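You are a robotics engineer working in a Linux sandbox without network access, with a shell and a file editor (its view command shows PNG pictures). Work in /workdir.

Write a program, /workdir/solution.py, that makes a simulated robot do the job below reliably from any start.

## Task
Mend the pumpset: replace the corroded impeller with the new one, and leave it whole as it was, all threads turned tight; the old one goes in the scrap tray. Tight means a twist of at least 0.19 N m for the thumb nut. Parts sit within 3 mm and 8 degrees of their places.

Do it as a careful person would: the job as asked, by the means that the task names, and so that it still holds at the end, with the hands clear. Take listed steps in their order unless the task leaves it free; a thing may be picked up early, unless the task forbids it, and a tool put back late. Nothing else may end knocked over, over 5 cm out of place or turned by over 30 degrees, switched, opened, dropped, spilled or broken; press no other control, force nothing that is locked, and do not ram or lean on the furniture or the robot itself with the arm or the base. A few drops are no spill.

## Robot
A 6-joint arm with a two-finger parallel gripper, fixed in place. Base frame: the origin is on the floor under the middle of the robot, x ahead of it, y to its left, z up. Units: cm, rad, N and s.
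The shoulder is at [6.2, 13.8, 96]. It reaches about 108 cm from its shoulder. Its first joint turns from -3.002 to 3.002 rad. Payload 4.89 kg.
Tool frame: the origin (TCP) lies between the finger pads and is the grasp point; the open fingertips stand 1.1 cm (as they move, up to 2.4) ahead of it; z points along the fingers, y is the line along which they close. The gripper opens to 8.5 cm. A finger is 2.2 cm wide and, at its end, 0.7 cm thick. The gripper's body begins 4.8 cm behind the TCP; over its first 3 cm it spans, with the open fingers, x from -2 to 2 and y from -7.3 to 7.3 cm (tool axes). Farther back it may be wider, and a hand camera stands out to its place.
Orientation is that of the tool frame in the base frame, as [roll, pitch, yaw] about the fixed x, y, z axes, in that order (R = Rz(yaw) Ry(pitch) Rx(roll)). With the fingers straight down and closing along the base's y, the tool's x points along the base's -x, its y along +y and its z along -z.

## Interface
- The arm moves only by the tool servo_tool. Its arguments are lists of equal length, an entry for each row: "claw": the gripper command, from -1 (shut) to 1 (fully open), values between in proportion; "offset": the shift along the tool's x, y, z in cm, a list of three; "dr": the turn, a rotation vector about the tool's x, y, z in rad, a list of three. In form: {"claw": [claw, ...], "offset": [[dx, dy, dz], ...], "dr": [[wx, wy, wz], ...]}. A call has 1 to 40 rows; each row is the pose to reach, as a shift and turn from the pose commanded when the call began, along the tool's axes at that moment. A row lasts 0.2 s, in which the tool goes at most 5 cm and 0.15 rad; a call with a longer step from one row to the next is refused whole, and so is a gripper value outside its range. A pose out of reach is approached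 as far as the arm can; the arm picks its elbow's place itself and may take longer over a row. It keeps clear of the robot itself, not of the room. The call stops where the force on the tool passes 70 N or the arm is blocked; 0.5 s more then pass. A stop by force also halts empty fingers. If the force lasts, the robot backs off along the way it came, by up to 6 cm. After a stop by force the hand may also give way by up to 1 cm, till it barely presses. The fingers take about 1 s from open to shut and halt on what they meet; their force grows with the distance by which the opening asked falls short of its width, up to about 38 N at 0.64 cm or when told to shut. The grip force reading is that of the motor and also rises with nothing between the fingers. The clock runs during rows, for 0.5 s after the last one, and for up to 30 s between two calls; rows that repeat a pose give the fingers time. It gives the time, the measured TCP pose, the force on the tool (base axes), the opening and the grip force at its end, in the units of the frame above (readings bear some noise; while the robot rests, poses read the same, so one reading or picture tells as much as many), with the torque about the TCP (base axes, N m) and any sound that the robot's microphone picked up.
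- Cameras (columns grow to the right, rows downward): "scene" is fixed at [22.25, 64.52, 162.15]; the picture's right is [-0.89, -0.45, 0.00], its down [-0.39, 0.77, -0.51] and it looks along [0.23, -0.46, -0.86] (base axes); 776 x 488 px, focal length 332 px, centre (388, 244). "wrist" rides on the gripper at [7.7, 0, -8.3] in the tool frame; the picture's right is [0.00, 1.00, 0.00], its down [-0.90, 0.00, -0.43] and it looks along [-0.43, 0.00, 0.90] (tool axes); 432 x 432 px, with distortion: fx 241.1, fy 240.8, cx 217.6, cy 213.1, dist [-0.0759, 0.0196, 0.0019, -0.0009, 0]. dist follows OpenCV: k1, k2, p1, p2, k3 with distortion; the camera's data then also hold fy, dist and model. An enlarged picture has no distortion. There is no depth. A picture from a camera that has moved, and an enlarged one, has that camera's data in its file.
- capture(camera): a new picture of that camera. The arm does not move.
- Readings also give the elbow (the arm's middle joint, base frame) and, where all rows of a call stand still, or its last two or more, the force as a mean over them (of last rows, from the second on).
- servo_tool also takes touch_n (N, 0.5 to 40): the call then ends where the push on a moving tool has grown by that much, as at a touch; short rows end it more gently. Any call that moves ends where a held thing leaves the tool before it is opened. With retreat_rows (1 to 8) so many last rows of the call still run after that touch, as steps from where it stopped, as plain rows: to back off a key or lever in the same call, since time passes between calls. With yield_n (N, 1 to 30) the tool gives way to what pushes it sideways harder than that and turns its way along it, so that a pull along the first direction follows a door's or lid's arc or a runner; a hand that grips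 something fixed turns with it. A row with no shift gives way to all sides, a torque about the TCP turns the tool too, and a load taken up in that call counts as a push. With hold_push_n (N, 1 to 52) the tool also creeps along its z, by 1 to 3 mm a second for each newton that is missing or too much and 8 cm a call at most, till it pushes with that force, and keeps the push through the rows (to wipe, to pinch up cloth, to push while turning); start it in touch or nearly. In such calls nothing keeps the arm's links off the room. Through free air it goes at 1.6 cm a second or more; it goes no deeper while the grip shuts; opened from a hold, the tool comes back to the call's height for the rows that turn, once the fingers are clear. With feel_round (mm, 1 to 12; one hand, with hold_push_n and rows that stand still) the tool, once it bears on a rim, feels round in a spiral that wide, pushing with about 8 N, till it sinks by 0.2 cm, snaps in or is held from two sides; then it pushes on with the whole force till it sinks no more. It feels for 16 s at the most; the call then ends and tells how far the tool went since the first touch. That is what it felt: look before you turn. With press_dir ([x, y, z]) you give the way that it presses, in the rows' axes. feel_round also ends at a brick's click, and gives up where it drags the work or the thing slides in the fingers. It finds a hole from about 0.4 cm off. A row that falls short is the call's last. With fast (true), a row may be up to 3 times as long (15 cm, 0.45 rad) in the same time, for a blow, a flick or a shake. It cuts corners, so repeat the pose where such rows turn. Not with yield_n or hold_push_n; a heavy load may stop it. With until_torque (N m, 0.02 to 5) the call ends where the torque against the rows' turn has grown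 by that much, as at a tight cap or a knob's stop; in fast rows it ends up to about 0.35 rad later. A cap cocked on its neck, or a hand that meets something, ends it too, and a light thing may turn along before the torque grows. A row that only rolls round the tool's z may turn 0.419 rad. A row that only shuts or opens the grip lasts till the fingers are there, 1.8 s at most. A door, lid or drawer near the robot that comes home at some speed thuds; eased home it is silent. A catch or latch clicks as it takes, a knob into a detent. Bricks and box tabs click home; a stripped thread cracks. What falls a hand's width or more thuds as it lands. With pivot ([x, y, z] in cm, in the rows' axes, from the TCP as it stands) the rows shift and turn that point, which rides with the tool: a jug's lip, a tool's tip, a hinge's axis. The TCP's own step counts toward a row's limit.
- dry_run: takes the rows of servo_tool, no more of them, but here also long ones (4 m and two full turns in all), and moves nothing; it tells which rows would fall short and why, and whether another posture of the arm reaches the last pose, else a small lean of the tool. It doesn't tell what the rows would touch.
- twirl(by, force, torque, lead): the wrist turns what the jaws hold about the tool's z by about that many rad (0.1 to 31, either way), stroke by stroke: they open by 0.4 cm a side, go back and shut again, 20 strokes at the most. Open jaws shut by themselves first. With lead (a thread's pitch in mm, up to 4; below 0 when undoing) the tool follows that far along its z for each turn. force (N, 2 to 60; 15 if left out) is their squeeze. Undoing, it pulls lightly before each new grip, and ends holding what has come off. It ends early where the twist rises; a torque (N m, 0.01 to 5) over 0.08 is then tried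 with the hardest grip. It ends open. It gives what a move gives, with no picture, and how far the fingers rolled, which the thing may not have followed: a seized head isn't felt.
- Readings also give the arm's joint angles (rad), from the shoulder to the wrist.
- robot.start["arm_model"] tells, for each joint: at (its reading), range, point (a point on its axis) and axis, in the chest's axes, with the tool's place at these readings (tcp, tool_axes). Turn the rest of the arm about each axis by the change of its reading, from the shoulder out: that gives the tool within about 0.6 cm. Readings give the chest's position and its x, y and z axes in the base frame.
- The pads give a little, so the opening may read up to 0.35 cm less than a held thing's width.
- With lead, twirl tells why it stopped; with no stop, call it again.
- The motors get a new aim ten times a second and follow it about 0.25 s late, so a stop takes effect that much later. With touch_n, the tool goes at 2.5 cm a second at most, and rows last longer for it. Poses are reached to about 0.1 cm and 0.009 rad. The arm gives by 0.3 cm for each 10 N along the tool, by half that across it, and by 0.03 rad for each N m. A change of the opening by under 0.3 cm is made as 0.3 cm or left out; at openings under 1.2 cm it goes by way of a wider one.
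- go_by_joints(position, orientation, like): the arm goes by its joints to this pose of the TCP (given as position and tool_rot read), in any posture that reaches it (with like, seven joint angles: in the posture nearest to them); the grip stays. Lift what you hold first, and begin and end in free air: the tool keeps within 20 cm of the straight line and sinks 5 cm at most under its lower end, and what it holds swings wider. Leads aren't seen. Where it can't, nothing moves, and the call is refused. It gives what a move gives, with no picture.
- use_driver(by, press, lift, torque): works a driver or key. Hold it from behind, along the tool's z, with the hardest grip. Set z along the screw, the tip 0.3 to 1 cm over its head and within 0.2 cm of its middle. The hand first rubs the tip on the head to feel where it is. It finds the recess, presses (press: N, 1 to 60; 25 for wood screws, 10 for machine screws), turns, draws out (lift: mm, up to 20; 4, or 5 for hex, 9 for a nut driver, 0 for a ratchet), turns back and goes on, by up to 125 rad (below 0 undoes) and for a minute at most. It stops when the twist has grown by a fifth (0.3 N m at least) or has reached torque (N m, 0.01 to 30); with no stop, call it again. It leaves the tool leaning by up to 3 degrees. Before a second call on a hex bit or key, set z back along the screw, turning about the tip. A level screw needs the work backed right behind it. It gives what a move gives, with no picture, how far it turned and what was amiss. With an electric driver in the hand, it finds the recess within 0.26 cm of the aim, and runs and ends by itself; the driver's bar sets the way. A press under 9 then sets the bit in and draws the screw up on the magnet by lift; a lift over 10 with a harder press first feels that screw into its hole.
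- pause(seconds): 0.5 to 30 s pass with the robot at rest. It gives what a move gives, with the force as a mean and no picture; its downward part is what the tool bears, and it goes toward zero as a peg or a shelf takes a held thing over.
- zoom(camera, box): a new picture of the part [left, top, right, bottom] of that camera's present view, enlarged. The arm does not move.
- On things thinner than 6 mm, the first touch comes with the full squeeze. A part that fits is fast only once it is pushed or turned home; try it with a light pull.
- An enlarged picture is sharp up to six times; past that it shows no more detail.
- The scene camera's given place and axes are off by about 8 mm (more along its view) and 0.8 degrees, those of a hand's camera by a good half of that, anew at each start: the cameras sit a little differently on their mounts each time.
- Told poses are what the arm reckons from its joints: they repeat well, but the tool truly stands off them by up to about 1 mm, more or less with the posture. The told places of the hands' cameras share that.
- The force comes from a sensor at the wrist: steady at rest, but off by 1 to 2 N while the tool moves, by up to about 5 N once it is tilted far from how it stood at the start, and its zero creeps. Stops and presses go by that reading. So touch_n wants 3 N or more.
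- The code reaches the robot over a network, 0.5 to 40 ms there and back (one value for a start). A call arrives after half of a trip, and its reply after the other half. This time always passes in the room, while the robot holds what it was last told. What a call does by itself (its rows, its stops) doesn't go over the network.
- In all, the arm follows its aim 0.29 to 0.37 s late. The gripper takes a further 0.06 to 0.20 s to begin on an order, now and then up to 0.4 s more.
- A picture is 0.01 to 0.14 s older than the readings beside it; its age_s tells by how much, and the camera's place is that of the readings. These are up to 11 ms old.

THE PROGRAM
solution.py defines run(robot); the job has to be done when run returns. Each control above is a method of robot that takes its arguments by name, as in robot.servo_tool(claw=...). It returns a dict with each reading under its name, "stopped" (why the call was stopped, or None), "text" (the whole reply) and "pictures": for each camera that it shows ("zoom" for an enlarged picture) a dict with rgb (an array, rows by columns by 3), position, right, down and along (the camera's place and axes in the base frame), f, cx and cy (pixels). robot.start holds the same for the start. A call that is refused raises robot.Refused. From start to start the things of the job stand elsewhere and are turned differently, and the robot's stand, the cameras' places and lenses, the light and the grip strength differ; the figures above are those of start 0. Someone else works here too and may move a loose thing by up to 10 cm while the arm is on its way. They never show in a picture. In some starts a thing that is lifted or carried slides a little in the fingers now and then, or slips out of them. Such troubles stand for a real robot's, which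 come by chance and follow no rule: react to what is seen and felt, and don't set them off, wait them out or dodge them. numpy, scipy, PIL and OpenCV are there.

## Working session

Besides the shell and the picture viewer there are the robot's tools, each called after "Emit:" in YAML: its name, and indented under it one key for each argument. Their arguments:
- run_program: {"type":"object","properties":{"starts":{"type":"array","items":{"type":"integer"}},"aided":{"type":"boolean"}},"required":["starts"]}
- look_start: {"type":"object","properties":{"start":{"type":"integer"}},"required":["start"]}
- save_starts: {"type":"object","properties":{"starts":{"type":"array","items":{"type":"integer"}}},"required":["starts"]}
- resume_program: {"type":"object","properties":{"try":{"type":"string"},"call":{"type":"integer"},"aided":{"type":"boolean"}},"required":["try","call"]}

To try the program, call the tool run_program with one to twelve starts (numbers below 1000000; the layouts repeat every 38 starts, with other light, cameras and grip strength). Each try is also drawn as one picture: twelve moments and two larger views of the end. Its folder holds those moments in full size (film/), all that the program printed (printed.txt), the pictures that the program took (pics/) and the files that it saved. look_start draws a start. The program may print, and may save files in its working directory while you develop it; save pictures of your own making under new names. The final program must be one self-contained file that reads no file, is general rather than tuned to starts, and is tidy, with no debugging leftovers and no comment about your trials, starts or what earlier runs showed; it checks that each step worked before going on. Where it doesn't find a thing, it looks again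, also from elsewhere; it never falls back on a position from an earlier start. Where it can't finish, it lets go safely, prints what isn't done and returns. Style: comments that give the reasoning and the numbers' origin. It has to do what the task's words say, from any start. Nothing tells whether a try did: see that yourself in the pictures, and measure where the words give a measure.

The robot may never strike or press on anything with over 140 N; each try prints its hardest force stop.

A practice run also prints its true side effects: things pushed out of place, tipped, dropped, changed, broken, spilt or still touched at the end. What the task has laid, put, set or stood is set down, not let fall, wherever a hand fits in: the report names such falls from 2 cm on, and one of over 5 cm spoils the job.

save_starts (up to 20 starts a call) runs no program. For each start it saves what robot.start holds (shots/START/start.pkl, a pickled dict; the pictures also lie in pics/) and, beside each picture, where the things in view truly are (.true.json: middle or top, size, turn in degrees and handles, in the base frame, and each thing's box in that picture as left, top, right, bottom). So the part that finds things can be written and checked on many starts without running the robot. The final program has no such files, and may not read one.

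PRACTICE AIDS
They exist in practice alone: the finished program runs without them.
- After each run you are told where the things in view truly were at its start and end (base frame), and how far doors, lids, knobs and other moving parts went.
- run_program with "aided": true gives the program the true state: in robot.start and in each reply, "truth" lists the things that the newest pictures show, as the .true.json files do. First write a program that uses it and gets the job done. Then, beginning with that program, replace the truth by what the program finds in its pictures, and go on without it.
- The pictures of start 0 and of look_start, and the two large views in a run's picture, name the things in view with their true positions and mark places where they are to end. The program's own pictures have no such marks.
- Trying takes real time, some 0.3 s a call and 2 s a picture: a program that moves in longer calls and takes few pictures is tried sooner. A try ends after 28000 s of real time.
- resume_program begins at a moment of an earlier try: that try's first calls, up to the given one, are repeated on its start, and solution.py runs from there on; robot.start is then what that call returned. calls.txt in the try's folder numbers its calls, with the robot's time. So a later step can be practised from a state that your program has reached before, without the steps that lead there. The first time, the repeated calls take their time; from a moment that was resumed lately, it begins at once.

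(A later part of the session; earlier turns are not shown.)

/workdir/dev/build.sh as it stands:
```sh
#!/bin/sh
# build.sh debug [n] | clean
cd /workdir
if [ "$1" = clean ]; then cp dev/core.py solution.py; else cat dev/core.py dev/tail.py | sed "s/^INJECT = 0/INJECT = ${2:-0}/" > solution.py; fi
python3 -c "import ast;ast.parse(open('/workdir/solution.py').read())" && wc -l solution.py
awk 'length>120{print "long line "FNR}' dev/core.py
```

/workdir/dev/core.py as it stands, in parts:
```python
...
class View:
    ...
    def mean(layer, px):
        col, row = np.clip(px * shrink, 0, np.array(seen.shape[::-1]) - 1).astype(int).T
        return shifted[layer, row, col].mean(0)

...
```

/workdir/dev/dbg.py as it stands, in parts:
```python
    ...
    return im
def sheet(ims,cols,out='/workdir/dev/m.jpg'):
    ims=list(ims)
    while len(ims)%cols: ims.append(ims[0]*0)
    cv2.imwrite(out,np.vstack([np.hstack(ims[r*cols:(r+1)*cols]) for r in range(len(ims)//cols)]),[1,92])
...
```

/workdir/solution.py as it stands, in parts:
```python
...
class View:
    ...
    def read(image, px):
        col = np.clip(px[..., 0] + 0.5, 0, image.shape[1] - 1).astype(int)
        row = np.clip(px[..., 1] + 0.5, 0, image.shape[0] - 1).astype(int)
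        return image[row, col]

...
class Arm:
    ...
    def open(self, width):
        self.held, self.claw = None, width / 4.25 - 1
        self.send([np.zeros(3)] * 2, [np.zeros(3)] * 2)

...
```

Emit:
run_program:
  starts: [17,30,33,3,25,8]
  aided: true

```text
start 17: the program ran to its end; ended at 1021 s after 444 calls; force stops 0; side effects: none; picture: runs/027_start17/film.png
truly, at the start (base frame, cm): new impeller middle [37.4, 48.0, 75.2], turned 167.0 degrees; pump cover middle [55.5, 48.5, 91.4], turned -45.0 degrees; thumb nut middle [52.2, 45.1, 92.1], turned -45.0 degrees; thumb nut middle [60.0, 47.2, 92.1], turned -45.0 degrees; thumb nut middle [54.3, 53.0, 92.1], turned -45.0 degrees; scrap tray top [36.7, 67.9, 74.4], turned -45.0 degrees
truly, at the end (base frame, cm): pump cover middle [55.4, 48.5, 91.4], turned -45.0 degrees; thumb nut middle [52.2, 45.1, 92.1], turned 151.0 degrees; thumb nut middle [60.0, 47.2, 92.1], turned 158.0 degrees; thumb nut middle [54.3, 53.0, 92.1], turned 81.0 degrees; corroded impeller middle [36.4, 67.2, 75.6], turned -22.0 degrees; scrap tray top [36.7, 67.9, 74.4], turned -45.0 degrees; leaflet middle [89.6, 53.3, 87.3], turned -53.0 degrees; scrap tray middle [36.7, 67.9, 75.2], turned -45.0 degrees
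past snug 37.0 [0.01, 0.02, -0.04, 0.11, 0.26, 0.25, 0.27, 0.28, 0.39, 0.64, 0.64, 0.41]
past snug 33.0 [-0.01, -0.12, 0.04, 0.17, 0.27, 0.44, 0.48, 0.52, 0.56]
past snug 38.0 [0.0, 0.11, 0.29, 0.36, 0.24, 0.48, 0.39, 0.42]
left []

start 30: the program ran to its end; ended at 1139 s after 497 calls; force stops 0; side effects: none; picture: runs/027_start30/film.png
truly, at the start (base frame, cm): new impeller middle [46.9, 44.4, 75.2], turned 3.0 degrees; pump cover middle [59.0, 59.1, 91.4], turned -45.0 degrees; thumb nut middle [55.7, 55.7, 92.1], turned -45.0 degrees; thumb nut middle [63.6, 57.9, 92.1], turned -45.0 degrees; thumb nut middle [57.8, 63.6, 92.1], turned -45.0 degrees; scrap tray top [40.3, 78.5, 74.4], turned -45.0 degrees
truly, at the end (base frame, cm): pump cover middle [59.0, 59.1, 91.4], turned -45.0 degrees; thumb nut middle [55.7, 55.7, 92.1], turned -1.0 degrees; thumb nut middle [63.6, 57.9, 92.1], turned 80.0 degrees; thumb nut middle [57.8, 63.6, 92.1], turned 107.0 degrees; corroded impeller middle [40.1, 78.0, 75.6], turned -17.0 degrees; scrap tray top [40.3, 78.5, 74.4], turned -45.0 degrees; leaflet middle [92.1, 61.2, 87.3], turned -58.0 degrees; scrap tray middle [40.3, 78.5, 75.2], turned -45.0 degrees
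run on nut 1: the thumb nut is no longer where it was
past snug 46.0 [0.01, 0.07, 0.25, 0.25, 0.25, 0.2, 0.15, 0.08, -0.03, 0.21, 0.33, 0.49, 0.54, 0.55, 0.49]
past snug 38.0 [0.01, 0.17, 0.22, 0.36, 0.3, 0.43, 0.61, 0.37]
past snug 40.0 [0.0, 0.04, 0.23, 0.17, 0.1, -0.1, 0.15, 0.36, 0.26, 0.42, 0.46, 0.53]
left []

start 33: the program ran to its end; ended at 1190 s after 539 calls; force stops 0; side effects: none; picture: runs/027_start33/film.png
truly, at the start (base frame, cm): new impeller middle [71.4, 27.2, 75.2], turned -151.0 degrees; pump cover middle [62.6, 55.5, 91.4], turned -45.0 degrees; thumb nut middle [59.3, 52.2, 92.1], turned -45.0 degrees; thumb nut middle [67.1, 54.3, 92.1], turned -45.0 degrees; thumb nut middle [61.4, 60.0, 92.1], turned -45.0 degrees; scrap tray top [43.8, 75.0, 74.4], turned -45.0 degrees
truly, at the end (base frame, cm): pump cover middle [62.6, 55.5, 91.4], turned -45.0 degrees; thumb nut middle [59.3, 52.2, 92.1], turned 73.0 degrees; thumb nut middle [67.1, 54.3, 92.1], turned 52.0 degrees; thumb nut middle [61.4, 60.0, 92.1], turned 53.0 degrees; corroded impeller middle [43.6, 74.2, 75.6], turned -21.0 degrees; scrap tray top [43.8, 75.0, 74.4], turned -45.0 degrees; leaflet middle [96.9, 53.1, 87.3], turned -40.0 degrees; scrap tray middle [43.8, 75.0, 75.2], turned -45.0 degrees
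take off nut 2: the thumb nut slipped out of the fingers
press the new impeller home: the new impeller slipped out of the fingers
past snug 43.0 [0.01, 0.23, 0.19, 0.18, 0.39, 0.25, 0.29, 0.38, 0.35, 0.51]
past snug 35.0 [-0.09, 0.1, 0.26, 0.24, 0.2, 0.21, 0.16, 0.02, 0.24, 0.3, 0.4, 0.48]
past snug 37.0 [-0.01, 0.19, 0.23, 0.19, 0.3, 0.17, 0.09, 0.12, -0.02, 0.39, 0.34, 0.41, 0.52]
left []

start 3: the program ran to its end; ended at 1024 s after 457 calls; force stops 0; side effects: none; picture: runs/027_start3/film.png
truly, at the start (base frame, cm): new impeller middle [66.0, 48.8, 75.2], turned -123.0 degrees; pump cover middle [55.5, 62.6, 91.4], turned -45.0 degrees; thumb nut middle [52.2, 59.3, 92.1], turned -45.0 degrees; thumb nut middle [60.0, 61.4, 92.1], turned -45.0 degrees; thumb nut middle [54.3, 67.1, 92.1], turned -45.0 degrees; scrap tray top [36.8, 82.0, 74.4], turned -45.0 degrees
truly, at the end (base frame, cm): pump cover middle [55.5, 62.7, 91.4], turned -45.0 degrees; thumb nut middle [52.2, 59.3, 92.1], turned 166.0 degrees; thumb nut middle [60.0, 61.4, 92.1], turned 94.0 degrees; thumb nut middle [54.3, 67.1, 92.1], turned 120.0 degrees; corroded impeller middle [36.6, 81.2, 75.6], turned -29.0 degrees; scrap tray top [36.8, 82.0, 74.4], turned -45.0 degrees; scrap tray middle [36.8, 82.0, 75.2], turned -45.0 degrees
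past snug 44.0 [-0.01, 0.11, 0.12, 0.2, 0.27, 0.35, 0.3, 0.51, 0.39, 0.53]
past snug 41.0 [-0.04, 0.14, 0.12, 0.22, 0.19, 0.19, 0.31, 0.12, 0.02, -0.08, 0.07, 0.4, 0.36, 0.49]
past snug 46.0 [-0.03, 0.06, 0.11, 0.18, 0.21, 0.29, 0.25, 0.31, 0.46, 0.65, 0.48]
left []

start 25: the program ran to its end; ended at 1029 s after 466 calls; force stops 0; side effects: none; picture: runs/027_start25/film.png
truly, at the start (base frame, cm): new impeller middle [50.4, 40.9, 75.2], turned -161.0 degrees; pump cover middle [55.5, 55.5, 91.4], turned -45.0 degrees; thumb nut middle [52.2, 52.2, 92.1], turned -45.0 degrees; thumb nut middle [60.0, 54.3, 92.1], turned -45.0 degrees; thumb nut middle [54.3, 60.1, 92.1], turned -45.0 degrees; scrap tray top [36.7, 75.0, 74.4], turned -45.0 degrees
truly, at the end (base frame, cm): pump cover middle [55.5, 55.6, 91.4], turned -46.0 degrees; thumb nut middle [52.2, 52.2, 92.1], turned 111.0 degrees; thumb nut middle [60.0, 54.3, 92.1], turned 80.0 degrees; thumb nut middle [54.3, 60.1, 92.1], turned 135.0 degrees; corroded impeller middle [36.5, 74.1, 75.6], turned -31.0 degrees; scrap tray top [36.7, 75.0, 74.4], turned -45.0 degrees; scrap tray middle [36.7, 75.0, 75.2], turned -45.0 degrees; leaflet middle [91.9, 51.3, 87.3], turned -48.0 degrees
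press the new impeller home: the new impeller is no longer where it was
past snug 43.0 [0.02, 0.03, 0.15, 0.14, 0.17, 0.3, 0.24, 0.4, 0.39, 0.62, 0.5]
past snug 39.0 [0.01, 0.09, 0.3, 0.33, 0.42, 0.4, 0.44, 0.36]
past snug 44.0 [0.05, 0.14, 0.23, 0.21, 0.21, 0.27, 0.42, 0.36, 0.23, 0.19, 0.04, 0.1, 0.5, 0.5, 0.56]
left []

start 8: the program ran to its end; ended at 1037 s after 446 calls; force stops 0; side effects: none; picture: runs/027_start8/film.png
truly, at the start (base frame, cm): new impeller middle [57.0, 42.9, 75.2], turned 176.0 degrees; pump cover middle [52.0, 59.0, 91.4], turned -45.0 degrees; thumb nut middle [48.6, 55.7, 92.1], turned -45.0 degrees; thumb nut middle [56.5, 57.8, 92.1], turned -45.0 degrees; thumb nut middle [50.8, 63.6, 92.1], turned -45.0 degrees; scrap tray top [33.2, 78.5, 74.4], turned -45.0 degrees
truly, at the end (base frame, cm): pump cover middle [52.0, 59.0, 91.4], turned -45.0 degrees; thumb nut middle [48.6, 55.7, 92.1], turned 80.0 degrees; thumb nut middle [56.5, 57.8, 92.1], turned 75.0 degrees; thumb nut middle [50.8, 63.6, 92.1], turned 134.0 degrees; corroded impeller middle [33.1, 77.7, 75.6], turned -28.0 degrees; scrap tray top [33.2, 78.5, 74.4], turned -45.0 degrees; leaflet middle [80.0, 62.5, 87.3], turned -52.0 degrees; scrap tray middle [33.2, 78.5, 75.2], turned -45.0 degrees
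past snug 41.0 [-0.01, 0.18, 0.14, 0.16, 0.19, 0.38, 0.5, 0.35, 0.67]
past snug 42.0 [-0.02, 0.08, 0.18, 0.2, 0.24, 0.31, 0.34, 0.65, 0.45, 0.52]
past snug 39.0 [-0.02, 0.07, 0.14, 0.21, 0.33, 0.24, 0.29, 0.54, 0.46, 0.46]
left []
```

```bash
cd /workdir && sh dev/build.sh clean && (python3 -m pyflakes solution.py 2>&1 | head); python3 - <<'E'
import ast,re,collections
src=open('/workdir/solution.py').read(); t=ast.parse(src)
defs=[n.name for n in ast.walk(t) if isinstance(n,(ast.FunctionDef,ast.ClassDef))]
defs+=[x.id for n in t.body if isinstance(n,ast.Assign) for tg in n.targets for x in ast.walk(tg) if isinstance(x,ast.Name)]
for d in set(defs):
    if len(re.findall(r'\b'+d+r'\b',src))<2 and not d.startswith('__'): print('unused',d)
for i,l in enumerate(src.split('\n'),1):
    if re.search(r'\b(truth|aided|trial|start \d|run \d|debug|TODO|open\()',l) and 'arm.open' not in l and 'self.open' not in l and 'def open' not in l: print(i,l)
E
```

```text
1369 solution.py
python3.13: No module named pyflakes
```

Emit:
run_program:
  starts: [1001,1006,1011,1016,1021,1026,1031,1036,1041,1046,1051,1056]

```text
start 1001: the program ran to its end; ended at 1046 s after 451 calls; force stops 0; side effects: none; picture: runs/028_start1001/film.png
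truly, at the start (base frame, cm): new impeller middle [47.3, 50.6, 75.2], turned -40.0 degrees; pump cover middle [62.6, 48.5, 91.4], turned -45.0 degrees; thumb nut middle [59.2, 45.1, 92.1], turned -45.0 degrees; thumb nut middle [67.1, 47.2, 92.1], turned -45.0 degrees; thumb nut middle [61.3, 53.0, 92.1], turned -45.0 degrees; scrap tray top [43.8, 67.9, 74.4], turned -45.0 degrees
truly, at the end (base frame, cm): pump cover middle [62.6, 48.4, 91.4], turned -45.0 degrees; thumb nut middle [59.2, 45.1, 92.1], turned 69.0 degrees; thumb nut middle [67.1, 47.2, 92.1], turned 82.0 degrees; thumb nut middle [61.3, 53.0, 92.1], turned 44.0 degrees; corroded impeller middle [43.2, 66.9, 75.6], turned -54.0 degrees; scrap tray top [43.8, 67.9, 74.4], turned -45.0 degrees; scrap tray middle [43.8, 67.9, 75.2], turned -45.0 degrees
The pumpset is mended.

start 1006: the program ran to its end; ended at 1069 s after 476 calls; force stops 0; side effects: none; picture: runs/028_start1006/film.png
truly, at the start (base frame, cm): new impeller middle [68.0, 41.9, 75.2], turned 93.0 degrees; pump cover middle [55.5, 62.6, 91.4], turned -45.0 degrees; thumb nut middle [52.2, 59.3, 92.1], turned -45.0 degrees; thumb nut middle [60.0, 61.4, 92.1], turned -45.0 degrees; thumb nut middle [54.3, 67.1, 92.1], turned -45.0 degrees; scrap tray top [36.7, 82.0, 74.4], turned -45.0 degrees
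truly, at the end (base frame, cm): pump cover middle [55.5, 62.6, 91.4], turned -45.0 degrees; thumb nut middle [52.2, 59.3, 92.1], turned 141.0 degrees; thumb nut middle [60.0, 61.4, 92.1], turned 133.0 degrees; thumb nut middle [54.3, 67.1, 92.1], turned 59.0 degrees; corroded impeller middle [36.6, 81.1, 75.6], turned -39.0 degrees; scrap tray top [36.7, 82.0, 74.4], turned -45.0 degrees; scrap tray middle [36.7, 82.0, 75.2], turned -45.0 degrees
take off nut 2: the thumb nut slipped out of the fingers
The pumpset is mended.

start 1011: the program ran to its end; ended at 1029 s after 447 calls; force stops 0; side effects: none; picture: runs/028_start1011/film.png
truly, at the start (base frame, cm): new impeller middle [49.6, 55.5, 75.2], turned 116.0 degrees; pump cover middle [62.6, 48.4, 91.4], turned -45.0 degrees; thumb nut middle [59.3, 45.1, 92.1], turned -45.0 degrees; thumb nut middle [67.1, 47.2, 92.1], turned -45.0 degrees; thumb nut middle [61.4, 53.0, 92.1], turned -45.0 degrees; scrap tray top [43.8, 67.9, 74.4], turned -45.0 degrees
truly, at the end (base frame, cm): pump cover middle [62.6, 48.5, 91.4], turned -45.0 degrees; thumb nut middle [59.3, 45.1, 92.1], turned 153.0 degrees; thumb nut middle [67.1, 47.2, 92.1], turned 67.0 degrees; thumb nut middle [61.4, 53.0, 92.1], turned 74.0 degrees; corroded impeller middle [43.6, 67.1, 75.6], turned -39.0 degrees; scrap tray top [43.8, 67.9, 74.4], turned -45.0 degrees; scrap tray middle [43.8, 67.9, 75.2], turned -45.0 degrees; leaflet middle [99.0, 40.1, 87.3], turned -41.0 degrees
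The pumpset is mended.

start 1016: the program ran to its end; ended at 1026 s after 461 calls; force stops 0; side effects: none; picture: runs/028_start1016/film.png
truly, at the start (base frame, cm): new impeller middle [76.0, 25.9, 75.2], turned 80.0 degrees; pump cover middle [62.6, 48.5, 91.4], turned -45.0 degrees; thumb nut middle [59.2, 45.1, 92.1], turned -45.0 degrees; thumb nut middle [67.1, 47.2, 92.1], turned -45.0 degrees; thumb nut middle [61.3, 53.0, 92.1], turned -45.0 degrees; scrap tray top [43.8, 67.9, 74.4], turned -45.0 degrees
truly, at the end (base frame, cm): pump cover middle [62.6, 48.5, 91.4], turned -45.0 degrees; thumb nut middle [59.2, 45.1, 92.1], turned 85.0 degrees; thumb nut middle [67.1, 47.2, 92.1], turned 77.0 degrees; thumb nut middle [61.3, 53.0, 92.1], turned 46.0 degrees; corroded impeller middle [43.1, 66.9, 75.6], turned -39.0 degrees; scrap tray top [43.8, 67.9, 74.4], turned -45.0 degrees; scrap tray middle [43.8, 67.9, 75.2], turned -45.0 degrees
The pumpset is mended.

start 1021: the program ran to its end; ended at 1043 s after 457 calls; force stops 0; side effects: none; picture: runs/028_start1021/film.png
truly, at the start (base frame, cm): new impeller middle [71.4, 27.3, 75.2], turned -151.0 degrees; pump cover middle [62.6, 55.5, 91.4], turned -45.0 degrees; thumb nut middle [59.2, 52.2, 92.1], turned -45.0 degrees; thumb nut middle [67.1, 54.3, 92.1], turned -45.0 degrees; thumb nut middle [61.3, 60.1, 92.1], turned -45.0 degrees; scrap tray top [43.8, 75.0, 74.4], turned -45.0 degrees
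truly, at the end (base frame, cm): pump cover middle [62.6, 55.5, 91.4], turned -45.0 degrees; thumb nut middle [59.2, 52.2, 92.1], turned 83.0 degrees; thumb nut middle [67.1, 54.3, 92.1], turned 81.0 degrees; thumb nut middle [61.3, 60.1, 92.1], turned 132.0 degrees; corroded impeller middle [43.4, 74.1, 75.6], turned -21.0 degrees; scrap tray top [43.8, 75.0, 74.4], turned -45.0 degrees; leaflet middle [96.9, 53.2, 87.3], turned -40.0 degrees; scrap tray middle [43.8, 75.0, 75.2], turned -45.0 degrees
The pumpset is mended.

start 1026: the program ran to its end; ended at 1221 s after 585 calls; force stops 0; side effects: none; picture: runs/028_start1026/film.png
truly, at the start (base frame, cm): new impeller middle [59.9, 38.2, 75.2], turned 145.0 degrees; pump cover middle [66.1, 59.0, 91.4], turned -45.0 degrees; thumb nut middle [62.8, 55.7, 92.1], turned -45.0 degrees; thumb nut middle [70.7, 57.8, 92.1], turned -45.0 degrees; thumb nut middle [64.9, 63.6, 92.1], turned -45.0 degrees; scrap tray top [47.4, 78.5, 74.4], turned -45.0 degrees
truly, at the end (base frame, cm): pump cover middle [66.1, 59.1, 91.4], turned -45.0 degrees; thumb nut middle [62.8, 55.7, 92.1], turned 134.0 degrees; thumb nut middle [70.7, 57.8, 92.1], turned 76.0 degrees; thumb nut middle [64.9, 63.6, 92.1], turned 142.0 degrees; corroded impeller middle [47.1, 77.6, 75.6], turned -9.0 degrees; scrap tray top [47.4, 78.5, 74.4], turned -45.0 degrees; leaflet middle [98.2, 61.5, 87.3], turned -41.0 degrees; scrap tray middle [47.4, 78.5, 75.2], turned -45.0 degrees
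take off nut 1: the thumb nut slipped out of the fingers
take off the cover: the cover slipped out of the fingers
put the cover back: the cover slipped out of the fingers
The pumpset is mended.

start 1031: the program ran to its end; ended at 1012 s after 440 calls; force stops 0; side effects: none; picture: runs/028_start1031/film.png
truly, at the start (base frame, cm): new impeller middle [34.3, 61.6, 75.2], turned -175.0 degrees; pump cover middle [52.0, 59.0, 91.4], turned -45.0 degrees; thumb nut middle [48.6, 55.7, 92.1], turned -45.0 degrees; thumb nut middle [56.5, 57.8, 92.1], turned -45.0 degrees; thumb nut middle [50.8, 63.6, 92.1], turned -45.0 degrees; scrap tray top [33.2, 78.5, 74.4], turned -45.0 degrees
truly, at the end (base frame, cm): pump cover middle [52.0, 59.0, 91.4], turned -45.0 degrees; thumb nut middle [48.6, 55.7, 92.1], turned 80.0 degrees; thumb nut middle [56.5, 57.8, 92.1], turned 152.0 degrees; thumb nut middle [50.8, 63.6, 92.1], turned 128.0 degrees; corroded impeller middle [33.1, 77.8, 75.6], turned -13.0 degrees; scrap tray top [33.2, 78.5, 74.4], turned -45.0 degrees; scrap tray middle [33.2, 78.5, 75.2], turned -45.0 degrees
The pumpset is mended.

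start 1036: the program ran to its end; ended at 1037 s after 460 calls; force stops 0; side effects: none; picture: runs/028_start1036/film.png
truly, at the start (base frame, cm): new impeller middle [61.2, 46.1, 75.2], turned -126.0 degrees; pump cover middle [55.5, 62.6, 91.4], turned -45.0 degrees; thumb nut middle [52.2, 59.3, 92.1], turned -45.0 degrees; thumb nut middle [60.0, 61.4, 92.1], turned -45.0 degrees; thumb nut middle [54.3, 67.1, 92.1], turned -45.0 degrees; scrap tray top [36.7, 82.0, 74.4], turned -45.0 degrees
truly, at the end (base frame, cm): pump cover middle [55.5, 62.7, 91.4], turned -45.0 degrees; thumb nut middle [52.2, 59.3, 92.1], turned 95.0 degrees; thumb nut middle [60.0, 61.4, 92.1], turned 119.0 degrees; thumb nut middle [54.3, 67.1, 92.1], turned 79.0 degrees; corroded impeller middle [36.5, 81.5, 75.6], turned -29.0 degrees; scrap tray top [36.7, 82.0, 74.4], turned -45.0 degrees; leaflet middle [88.1, 62.4, 87.3], turned -57.0 degrees; scrap tray middle [36.7, 82.0, 75.2], turned -45.0 degrees
press the new impeller home: the new impeller is no longer where it was
The pumpset is mended.

start 1041: the program ran to its end; ended at 1046 s after 457 calls; force stops 0; side effects: none; picture: runs/028_start1041/film.png
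truly, at the start (base frame, cm): new impeller middle [70.9, 57.3, 75.2], turned -51.0 degrees; pump cover middle [55.5, 62.6, 91.4], turned -45.0 degrees; thumb nut middle [52.2, 59.3, 92.1], turned -45.0 degrees; thumb nut middle [60.0, 61.4, 92.1], turned -45.0 degrees; thumb nut middle [54.3, 67.1, 92.1], turned -45.0 degrees; scrap tray top [36.8, 82.0, 74.4], turned -45.0 degrees
truly, at the end (base frame, cm): pump cover middle [55.5, 62.6, 91.4], turned -45.0 degrees; thumb nut middle [52.2, 59.3, 92.1], turned 142.0 degrees; thumb nut middle [60.0, 61.4, 92.1], turned 142.0 degrees; thumb nut middle [54.3, 67.1, 92.1], turned 56.0 degrees; corroded impeller middle [36.6, 81.6, 75.6], turned -44.0 degrees; scrap tray top [36.8, 82.0, 74.4], turned -45.0 degrees; leaflet middle [88.0, 67.6, 87.3], turned -31.0 degrees; scrap tray middle [36.8, 82.0, 75.2], turned -45.0 degrees
The pumpset is mended.

start 1046: the program ran to its end; ended at 1161 s after 517 calls; force stops 0; side effects: none; picture: runs/028_start1046/film.png
truly, at the start (base frame, cm): new impeller middle [78.4, 36.2, 75.2], turned 1.0 degrees; pump cover middle [66.1, 44.9, 91.4], turned -45.0 degrees; thumb nut middle [62.8, 41.6, 92.1], turned -45.0 degrees; thumb nut middle [70.6, 43.7, 92.1], turned -45.0 degrees; thumb nut middle [64.9, 49.5, 92.1], turned -45.0 degrees; scrap tray top [47.4, 64.4, 74.4], turned -45.0 degrees
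truly, at the end (base frame, cm): pump cover middle [66.1, 44.9, 91.4], turned -45.0 degrees; thumb nut middle [62.8, 41.6, 92.1], turned 131.0 degrees; thumb nut middle [70.6, 43.7, 92.1], turned 134.0 degrees; thumb nut middle [64.9, 49.5, 92.1], turned 53.0 degrees; corroded impeller middle [46.7, 63.6, 75.6], turned -43.0 degrees; scrap tray top [47.4, 64.4, 74.4], turned -45.0 degrees; scrap tray middle [47.4, 64.4, 75.2], turned -45.0 degrees; leaflet middle [102.8, 44.4, 87.3], turned -54.0 degrees
put the cover back: the cover slipped out of the fingers
run on nut 3: the thumb nut is no longer where it was
The pumpset is mended.

start 1051: the program ran to its end; ended at 1074 s after 469 calls; force stops 0; side effects: none; picture: runs/028_start1051/film.png
truly, at the start (base frame, cm): new impeller middle [50.5, 40.9, 75.2], turned -161.0 degrees; pump cover middle [55.5, 55.5, 91.4], turned -45.0 degrees; thumb nut middle [52.2, 52.2, 92.1], turned -45.0 degrees; thumb nut middle [60.0, 54.3, 92.1], turned -45.0 degrees; thumb nut middle [54.3, 60.0, 92.1], turned -45.0 degrees; scrap tray top [36.8, 75.0, 74.4], turned -45.0 degrees
truly, at the end (base frame, cm): pump cover middle [55.5, 55.6, 91.4], turned -45.0 degrees; thumb nut middle [52.2, 52.2, 92.1], turned 132.0 degrees; thumb nut middle [60.0, 54.3, 92.1], turned 79.0 degrees; thumb nut middle [54.3, 60.0, 92.1], turned 76.0 degrees; corroded impeller middle [36.6, 74.3, 75.6], turned -31.0 degrees; scrap tray top [36.8, 75.0, 74.4], turned -45.0 degrees; scrap tray middle [36.8, 75.0, 75.2], turned -45.0 degrees; leaflet middle [91.9, 51.3, 87.3], turned -48.0 degrees
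put the cover back: the cover is no longer where it was
The pumpset is mended.

start 1056: the program ran to its end; ended at 1042 s after 445 calls; force stops 0; side effects: none; picture: runs/028_start1056/film.png
truly, at the start (base frame, cm): new impeller middle [46.9, 44.3, 75.2], turned 3.0 degrees; pump cover middle [59.0, 59.0, 91.4], turned -45.0 degrees; thumb nut middle [55.7, 55.7, 92.1], turned -45.0 degrees; thumb nut middle [63.6, 57.8, 92.1], turned -45.0 degrees; thumb nut middle [57.8, 63.6, 92.1], turned -45.0 degrees; scrap tray top [40.3, 78.5, 74.4], turned -45.0 degrees
truly, at the end (base frame, cm): pump cover middle [59.1, 59.1, 91.4], turned -45.0 degrees; thumb nut middle [55.7, 55.7, 92.1], turned 149.0 degrees; thumb nut middle [63.6, 57.8, 92.1], turned 159.0 degrees; thumb nut middle [57.8, 63.6, 92.1], turned 57.0 degrees; corroded impeller middle [39.9, 77.6, 75.6], turned -32.0 degrees; scrap tray top [40.3, 78.5, 74.4], turned -45.0 degrees; leaflet middle [92.2, 61.2, 87.3], turned -58.0 degrees; scrap tray middle [40.3, 78.5, 75.2], turned -45.0 degrees
The pumpset is mended.
```

View /workdir/runs/028_start1026/film.png

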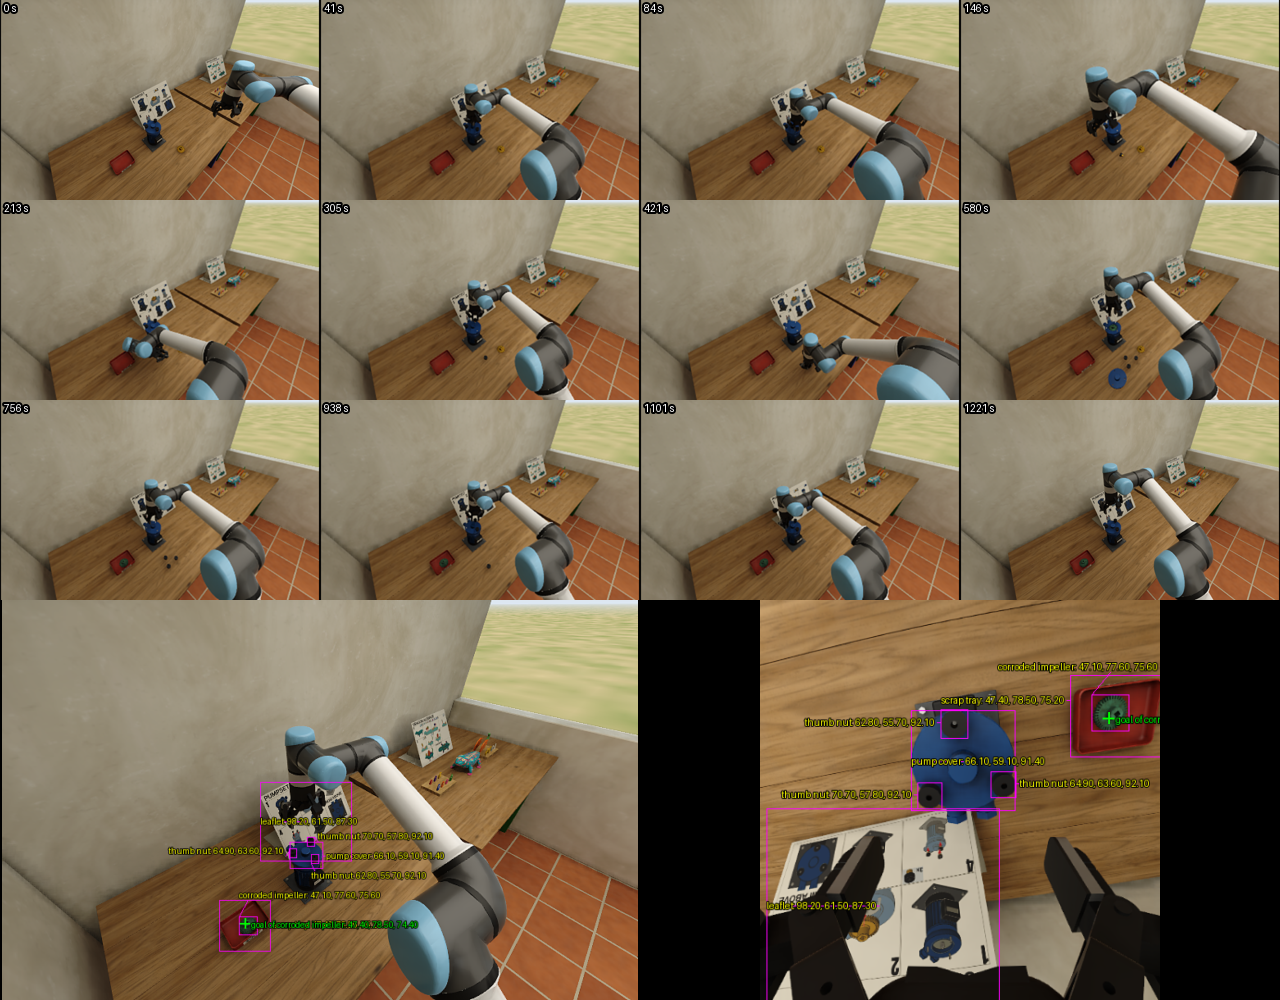

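```bash
cd /workdir; ls runs/028_start1026 runs/028_start1026/pics | head -30; ls runs/028_start1026/pics | wc -l; cmp solution.py dev/core.py && echo same
```

```text
runs/028_start1026:
calls.txt
film
film.png
pics
printed.txt
solution.py

runs/028_start1026/pics:
000_scene.json
000_scene.png
000_wrist.json
000_wrist.png
003_wrist.json
003_wrist.png
006_wrist.json
006_wrist.png
007_zoom.json
007_zoom.png
008_zoom.json
008_zoom.png
012_zoom.json
012_zoom.png
018_zoom.json
018_zoom.png
024_zoom.json
024_zoom.png
034_wrist.json
034_wrist.png
035_zoom.json
302
same
```

```bash
cd /workdir && cat > dev/t_seat.py <<'E'
import sys,glob,json,cv2,numpy as np
# the last enlarged picture that shows much brass in its middle: the new impeller in the pump, before the cover goes on
ims=[]
for r in sys.argv[1:]:
    best=None
    for f in sorted(glob.glob(r+'/pics/*_zoom.png')):
        im=cv2.imread(f); h=im.shape[0]; c=cv2.cvtColor(im[h//3:2*h//3,h//3:2*h//3],cv2.COLOR_BGR2HSV)
        brass=((c[...,0]>19)&(c[...,0]<32)&(c[...,1]>110)&(c[...,2]>70)).mean()
        a=cv2.cvtColor(im,cv2.COLOR_BGR2HSV); blue=((a[...,0]>98)&(a[...,0]<125)&(a[...,1]>70)).mean()
        if brass>0.35 and blue>0.2: best=f
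    im=cv2.resize(cv2.imread(best),(320,320)) if best else np.zeros((320,320,3),np.uint8)
    cv2.putText(im,r.split('_')[-1]+' '+(best or '').split('/')[-1][:3],(4,16),0,0.55,(255,255,255),2); ims.append(im)
while len(ims)%4: ims.append(ims[0]*0)
cv2.imwrite('dev/m.jpg',np.vstack([np.hstack(ims[i:i+4]) for i in range(0,len(ims),4)]))
E
python3 dev/t_seat.py runs/028_*
```

```text
(no output)
```

View /workdir/dev/m.jpg

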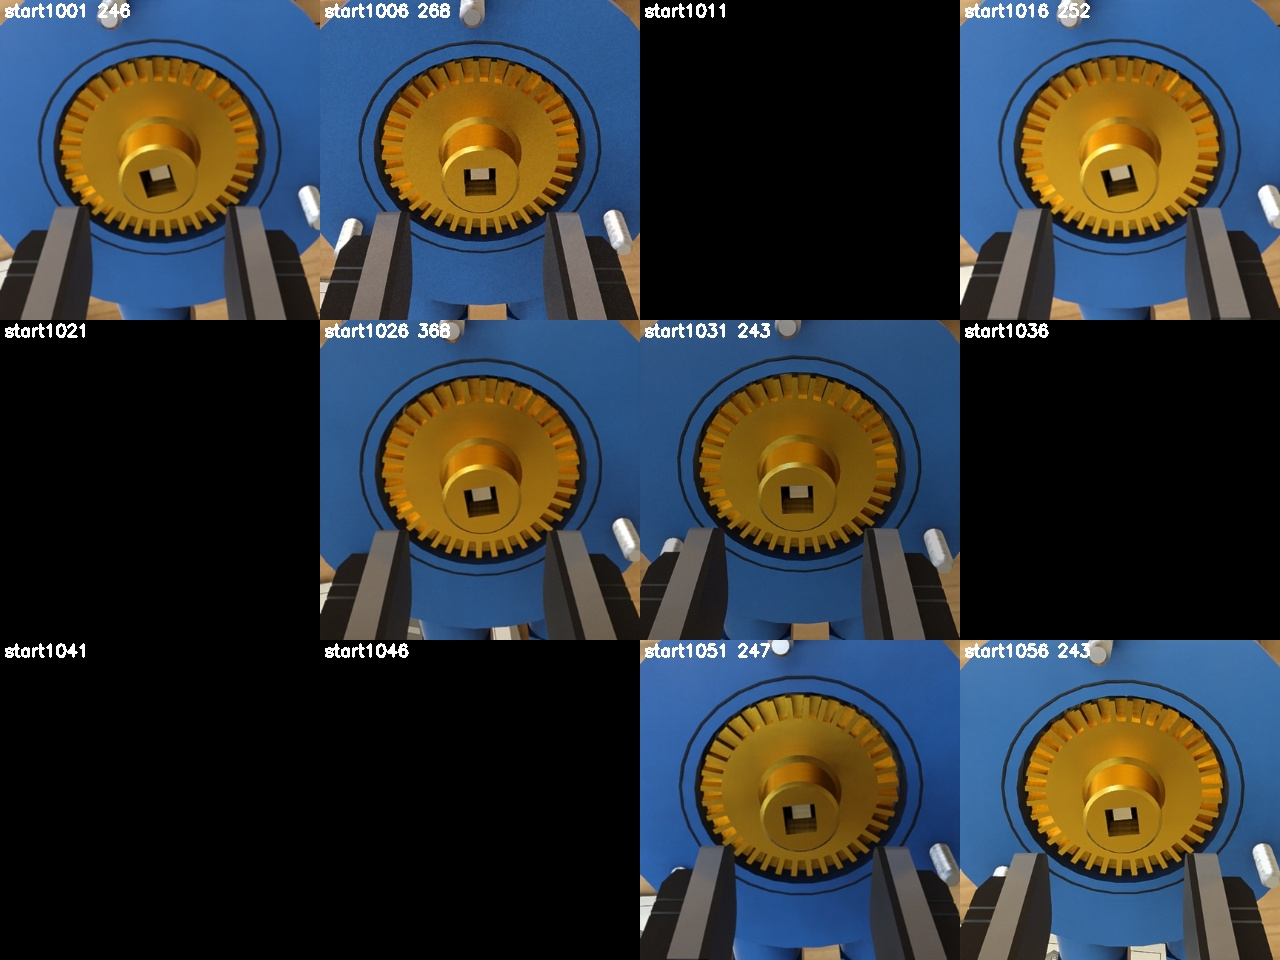

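Emit:
run_program:
  starts: [1061,1066,1071,1076,1081,1086,1091,1096,1101,1106,1111,1116]

```text
start 1061: the program ran to its end; ended at 1049 s after 443 calls; force stops 0; side effects: none; picture: runs/029_start1061/film.png
truly, at the start (base frame, cm): new impeller middle [56.2, 32.9, 75.2], turned -110.0 degrees; pump cover middle [55.5, 55.5, 91.4], turned -45.0 degrees; thumb nut middle [52.2, 52.2, 92.1], turned -45.0 degrees; thumb nut middle [60.0, 54.3, 92.1], turned -45.0 degrees; thumb nut middle [54.3, 60.0, 92.1], turned -45.0 degrees; scrap tray top [36.8, 75.0, 74.4], turned -45.0 degrees
truly, at the end (base frame, cm): pump cover middle [55.5, 55.6, 91.4], turned -45.0 degrees; thumb nut middle [52.2, 52.2, 92.1], turned 90.0 degrees; thumb nut middle [60.0, 54.3, 92.1], turned 75.0 degrees; thumb nut middle [54.3, 60.0, 92.1], turned 112.0 degrees; corroded impeller middle [36.5, 74.5, 75.6], turned -32.0 degrees; scrap tray top [36.8, 75.0, 74.4], turned -45.0 degrees; scrap tray middle [36.8, 75.0, 75.2], turned -45.0 degrees
The pumpset is mended.

start 1066: the program ran to its end; ended at 1039 s after 915 calls; force stops 0; side effects: sparepump nut2 is still touched; picture: runs/029_start1066/film.png
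truly, at the start (base frame, cm): new impeller middle [52.9, 34.1, 75.2], turned 13.0 degrees; pump cover middle [62.6, 48.4, 91.4], turned -45.0 degrees; thumb nut middle [59.3, 45.1, 92.1], turned -45.0 degrees; thumb nut middle [67.1, 47.2, 92.1], turned -45.0 degrees; thumb nut middle [61.4, 53.0, 92.1], turned -45.0 degrees; scrap tray top [43.8, 67.9, 74.4], turned -45.0 degrees
truly, at the end (base frame, cm): new impeller middle [52.9, 34.1, 75.2], turned 13.0 degrees; pump cover middle [62.6, 48.4, 91.4], turned -45.0 degrees; thumb nut middle [44.6, 33.5, 75.2], turned 105.0 degrees
take off nut 3: the thumb nut slipped out of the fingers
take off nut 3: the thumb nut slipped out of the fingers
take off nut 3: the thumb nut is nowhere to be seen
take off nut 3: the thumb nut is nowhere to be seen
take off nut 3: the thumb nut is nowhere to be seen
take off nut 3: the thumb nut is nowhere to be seen
take off nut 3: the thumb nut is nowhere to be seen
Not done: take off nut 3; take off the cover; measure the impeller's seat; put the old impeller in the scrap tray; press the new impeller home; put the cover back; run on nut 1; run on nut 2; run on nut 3; tighten nut 1; tighten nut 2; tighten nut 3; check the closed pump

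start 1071: the program ran to its end; ended at 1010 s after 449 calls; force stops 0; side effects: none; picture: runs/029_start1071/film.png
truly, at the start (base frame, cm): new impeller middle [65.2, 41.5, 75.2], turned -51.0 degrees; pump cover middle [62.6, 62.6, 91.4], turned -45.0 degrees; thumb nut middle [59.3, 59.3, 92.1], turned -45.0 degrees; thumb nut middle [67.1, 61.4, 92.1], turned -45.0 degrees; thumb nut middle [61.4, 67.1, 92.1], turned -45.0 degrees; scrap tray top [43.8, 82.0, 74.4], turned -45.0 degrees
truly, at the end (base frame, cm): pump cover middle [62.5, 62.6, 91.4], turned -45.0 degrees; thumb nut middle [59.3, 59.3, 92.1], turned 151.0 degrees; thumb nut middle [67.1, 61.4, 92.1], turned 142.0 degrees; thumb nut middle [61.4, 67.1, 92.1], turned 143.0 degrees; corroded impeller middle [42.9, 80.9, 75.6], turned -30.0 degrees; scrap tray top [43.8, 82.0, 74.4], turned -45.0 degrees; scrap tray middle [43.8, 82.0, 75.2], turned -45.0 degrees
The pumpset is mended.

start 1076: the program ran to its end; ended at 1176 s after 513 calls; force stops 0; side effects: none; picture: runs/029_start1076/film.png
truly, at the start (base frame, cm): new impeller middle [51.5, 63.1, 75.2], turned 16.0 degrees; pump cover middle [62.6, 55.5, 91.4], turned -45.0 degrees; thumb nut middle [59.3, 52.2, 92.1], turned -45.0 degrees; thumb nut middle [67.1, 54.3, 92.1], turned -45.0 degrees; thumb nut middle [61.4, 60.0, 92.1], turned -45.0 degrees; scrap tray top [43.8, 75.0, 74.4], turned -45.0 degrees
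truly, at the end (base frame, cm): pump cover middle [62.6, 55.6, 91.4], turned -45.0 degrees; thumb nut middle [59.3, 52.2, 92.1], turned 68.0 degrees; thumb nut middle [67.1, 54.3, 92.1], turned 81.0 degrees; thumb nut middle [61.4, 60.0, 92.1], turned 137.0 degrees; corroded impeller middle [43.4, 74.2, 75.6], turned -39.0 degrees; scrap tray top [43.8, 75.0, 74.4], turned -45.0 degrees; leaflet middle [94.2, 58.5, 87.3], turned -64.0 degrees; scrap tray middle [43.8, 75.0, 75.2], turned -45.0 degrees
put the old impeller in the scrap tray: the corroded impeller slipped out of the fingers
The pumpset is mended.

start 1081: the program ran to its end; ended at 1008 s after 445 calls; force stops 0; side effects: none; picture: runs/029_start1081/film.png
truly, at the start (base frame, cm): new impeller middle [37.4, 47.9, 75.2], turned 167.0 degrees; pump cover middle [55.5, 48.4, 91.4], turned -45.0 degrees; thumb nut middle [52.2, 45.1, 92.1], turned -45.0 degrees; thumb nut middle [60.0, 47.2, 92.1], turned -45.0 degrees; thumb nut middle [54.3, 53.0, 92.1], turned -45.0 degrees; scrap tray top [36.8, 67.9, 74.4], turned -45.0 degrees
truly, at the end (base frame, cm): pump cover middle [55.5, 48.5, 91.4], turned -45.0 degrees; thumb nut middle [52.2, 45.1, 92.1], turned 160.0 degrees; thumb nut middle [60.0, 47.2, 92.1], turned 80.0 degrees; thumb nut middle [54.3, 53.0, 92.1], turned 150.0 degrees; corroded impeller middle [36.5, 67.0, 75.6], turned -19.0 degrees; scrap tray top [36.8, 67.9, 74.4], turned -45.0 degrees; leaflet middle [89.6, 53.3, 87.3], turned -53.0 degrees; scrap tray middle [36.8, 67.9, 75.2], turned -45.0 degrees
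The pumpset is mended.

start 1086: the program ran to its end; ended at 1155 s after 516 calls; force stops 0; side effects: none; picture: runs/029_start1086/film.png
truly, at the start (base frame, cm): new impeller middle [87.6, 22.0, 75.2], turned -179.0 degrees; pump cover middle [73.5, 25.0, 91.4], turned -90.0 degrees; thumb nut middle [68.8, 25.0, 92.1], turned -90.0 degrees; thumb nut middle [75.9, 20.9, 92.1], turned -90.0 degrees; thumb nut middle [75.9, 29.1, 92.1], turned -90.0 degrees; scrap tray top [74.0, 52.0, 74.4], turned -90.0 degrees
truly, at the end (base frame, cm): pump cover middle [73.6, 25.0, 91.4], turned -90.0 degrees; thumb nut middle [68.8, 25.0, 92.1], turned 39.0 degrees; thumb nut middle [75.9, 20.9, 92.1], turned 84.0 degrees; thumb nut middle [75.9, 29.1, 92.1], turned 32.0 degrees; corroded impeller middle [73.2, 51.5, 75.6], turned -76.0 degrees; scrap tray top [74.0, 52.0, 74.4], turned -90.0 degrees; scrap tray middle [74.0, 52.0, 75.2], turned -90.0 degrees
put the cover back: the cover is no longer where it was
The pumpset is mended.

start 1091: the program ran to its end; ended at 1028 s after 458 calls; force stops 0; side effects: none; picture: runs/029_start1091/film.png
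truly, at the start (base frame, cm): new impeller middle [38.4, 57.6, 75.2], turned 80.0 degrees; pump cover middle [55.5, 62.6, 91.4], turned -45.0 degrees; thumb nut middle [52.2, 59.3, 92.1], turned -45.0 degrees; thumb nut middle [60.0, 61.4, 92.1], turned -45.0 degrees; thumb nut middle [54.3, 67.1, 92.1], turned -45.0 degrees; scrap tray top [36.8, 82.0, 74.4], turned -45.0 degrees
truly, at the end (base frame, cm): pump cover middle [55.5, 62.6, 91.4], turned -45.0 degrees; thumb nut middle [52.2, 59.3, 92.1], turned 141.0 degrees; thumb nut middle [60.0, 61.4, 92.1], turned 78.0 degrees; thumb nut middle [54.3, 67.1, 92.1], turned 114.0 degrees; corroded impeller middle [36.7, 81.4, 75.6], turned -14.0 degrees; scrap tray top [36.8, 82.0, 74.4], turned -45.0 degrees; scrap tray middle [36.8, 82.0, 75.2], turned -45.0 degrees
press the new impeller home: the new impeller is no longer where it was
The pumpset is mended.

start 1096: the program ran to its end; ended at 985 s after 446 calls; force stops 0; side effects: none; picture: runs/029_start1096/film.png
truly, at the start (base frame, cm): new impeller middle [48.9, 53.7, 75.2], turned -52.0 degrees; pump cover middle [73.2, 52.0, 91.4], turned -45.0 degrees; thumb nut middle [69.9, 48.6, 92.1], turned -45.0 degrees; thumb nut middle [77.7, 50.8, 92.1], turned -45.0 degrees; thumb nut middle [72.0, 56.5, 92.1], turned -45.0 degrees; scrap tray top [54.4, 71.4, 74.4], turned -45.0 degrees
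truly, at the end (base frame, cm): pump cover middle [73.2, 52.0, 91.4], turned -45.0 degrees; thumb nut middle [69.9, 48.6, 92.1], turned 133.0 degrees; thumb nut middle [77.7, 50.8, 92.1], turned 137.0 degrees; thumb nut middle [72.0, 56.5, 92.1], turned 71.0 degrees; corroded impeller middle [54.1, 70.9, 75.6], turned -73.0 degrees; scrap tray top [54.4, 71.4, 74.4], turned -45.0 degrees; leaflet middle [103.8, 54.7, 87.3], turned -33.0 degrees; scrap tray middle [54.4, 71.4, 75.2], turned -45.0 degrees
The pumpset is mended.

start 1101: the program ran to its end; ended at 1105 s after 466 calls; force stops 0; side effects: none; picture: runs/029_start1101/film.png
truly, at the start (base frame, cm): new impeller middle [69.4, 37.0, 75.2], turned -166.0 degrees; pump cover middle [66.1, 52.0, 91.4], turned -45.0 degrees; thumb nut middle [62.8, 48.7, 92.1], turned -45.0 degrees; thumb nut middle [70.6, 50.8, 92.1], turned -45.0 degrees; thumb nut middle [64.9, 56.5, 92.1], turned -45.0 degrees; scrap tray top [47.3, 71.4, 74.4], turned -45.0 degrees
truly, at the end (base frame, cm): pump cover middle [66.1, 52.1, 91.4], turned -45.0 degrees; thumb nut middle [62.8, 48.7, 92.1], turned 62.0 degrees; thumb nut middle [70.6, 50.8, 92.1], turned 73.0 degrees; thumb nut middle [64.9, 56.5, 92.1], turned 44.0 degrees; corroded impeller middle [47.2, 71.0, 75.6], turned -84.0 degrees; scrap tray top [47.3, 71.4, 74.4], turned -45.0 degrees; scrap tray middle [47.3, 71.4, 75.2], turned -45.0 degrees
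put the cover back: the cover is no longer where it was
The pumpset is mended.

start 1106: the program ran to its end; ended at 1028 s after 457 calls; force stops 0; side effects: none; picture: runs/029_start1106/film.png
truly, at the start (base frame, cm): new impeller middle [43.1, 30.9, 75.2], turned -99.0 degrees; pump cover middle [55.5, 48.5, 91.4], turned -45.0 degrees; thumb nut middle [52.2, 45.1, 92.1], turned -45.0 degrees; thumb nut middle [60.0, 47.2, 92.1], turned -45.0 degrees; thumb nut middle [54.3, 53.0, 92.1], turned -45.0 degrees; scrap tray top [36.7, 67.9, 74.4], turned -45.0 degrees
truly, at the end (base frame, cm): pump cover middle [55.5, 48.5, 91.4], turned -45.0 degrees; thumb nut middle [52.2, 45.1, 92.1], turned 84.0 degrees; thumb nut middle [60.0, 47.2, 92.1], turned 79.0 degrees; thumb nut middle [54.3, 53.0, 92.1], turned 49.0 degrees; corroded impeller middle [36.3, 66.9, 75.6], turned -35.0 degrees; scrap tray top [36.7, 67.9, 74.4], turned -45.0 degrees; scrap tray middle [36.7, 67.9, 75.2], turned -45.0 degrees; leaflet middle [88.5, 34.7, 87.3], turned -56.0 degrees
The pumpset is mended.

start 1111: the program ran to its end; ended at 1412 s after 613 calls; force stops 0; side effects: none; picture: runs/029_start1111/film.png
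truly, at the start (base frame, cm): new impeller middle [85.7, 38.0, 75.2], turned 9.0 degrees; pump cover middle [66.1, 52.0, 91.4], turned -45.0 degrees; thumb nut middle [62.8, 48.6, 92.1], turned -45.0 degrees; thumb nut middle [70.7, 50.8, 92.1], turned -45.0 degrees; thumb nut middle [64.9, 56.5, 92.1], turned -45.0 degrees; scrap tray top [47.4, 71.4, 74.4], turned -45.0 degrees
truly, at the end (base frame, cm): pump cover middle [66.1, 52.1, 91.4], turned -45.0 degrees; thumb nut middle [62.8, 48.6, 92.1], turned 136.0 degrees; thumb nut middle [70.7, 50.8, 92.1], turned 67.0 degrees; thumb nut middle [64.9, 56.5, 92.1], turned 36.0 degrees; corroded impeller middle [47.1, 70.7, 75.6], turned -12.0 degrees; scrap tray top [47.4, 71.4, 74.4], turned -45.0 degrees; scrap tray middle [47.4, 71.4, 75.2], turned -45.0 degrees
take off nut 1: the thumb nut slipped out of the fingers
press the new impeller home: the new impeller slipped out of the fingers
run on nut 1: the thumb nut slipped out of the fingers
run on nut 1: the thumb nut slipped out of the fingers
The pumpset is mended.

start 1116: the program ran to its end; ended at 808 s after 788 calls; force stops 0; side effects: sparepump nut1 on the floor; picture: runs/029_start1116/film.png
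truly, at the start (base frame, cm): new impeller middle [68.7, 42.1, 75.2], turned 90.0 degrees; pump cover middle [66.1, 59.0, 91.4], turned -45.0 degrees; thumb nut middle [62.8, 55.7, 92.1], turned -45.0 degrees; thumb nut middle [70.7, 57.8, 92.1], turned -45.0 degrees; thumb nut middle [64.9, 63.6, 92.1], turned -45.0 degrees; scrap tray top [47.4, 78.5, 74.4], turned -45.0 degrees
truly, at the end (base frame, cm): new impeller middle [68.7, 42.1, 75.2], turned 90.0 degrees; pump cover middle [66.1, 59.0, 91.4], turned -45.0 degrees; thumb nut middle [54.1, 46.3, 75.2], turned 112.0 degrees
take off nut 2: the thumb nut slipped out of the fingers
take off nut 2: the thumb nut slipped out of the fingers
take off nut 2: the thumb nut is nowhere to be seen
take off nut 2: the thumb nut is nowhere to be seen
take off nut 2: the thumb nut is nowhere to be seen
take off nut 2: the thumb nut is nowhere to be seen
take off nut 2: the thumb nut is nowhere to be seen
Not done: take off nut 2; take off nut 3; take off the cover; measure the impeller's seat; put the old impeller in the scrap tray; press the new impeller home; put the cover back; run on nut 1; run on nut 2; run on nut 3; tighten nut 1; tighten nut 2; tighten nut 3; check the closed pump
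```

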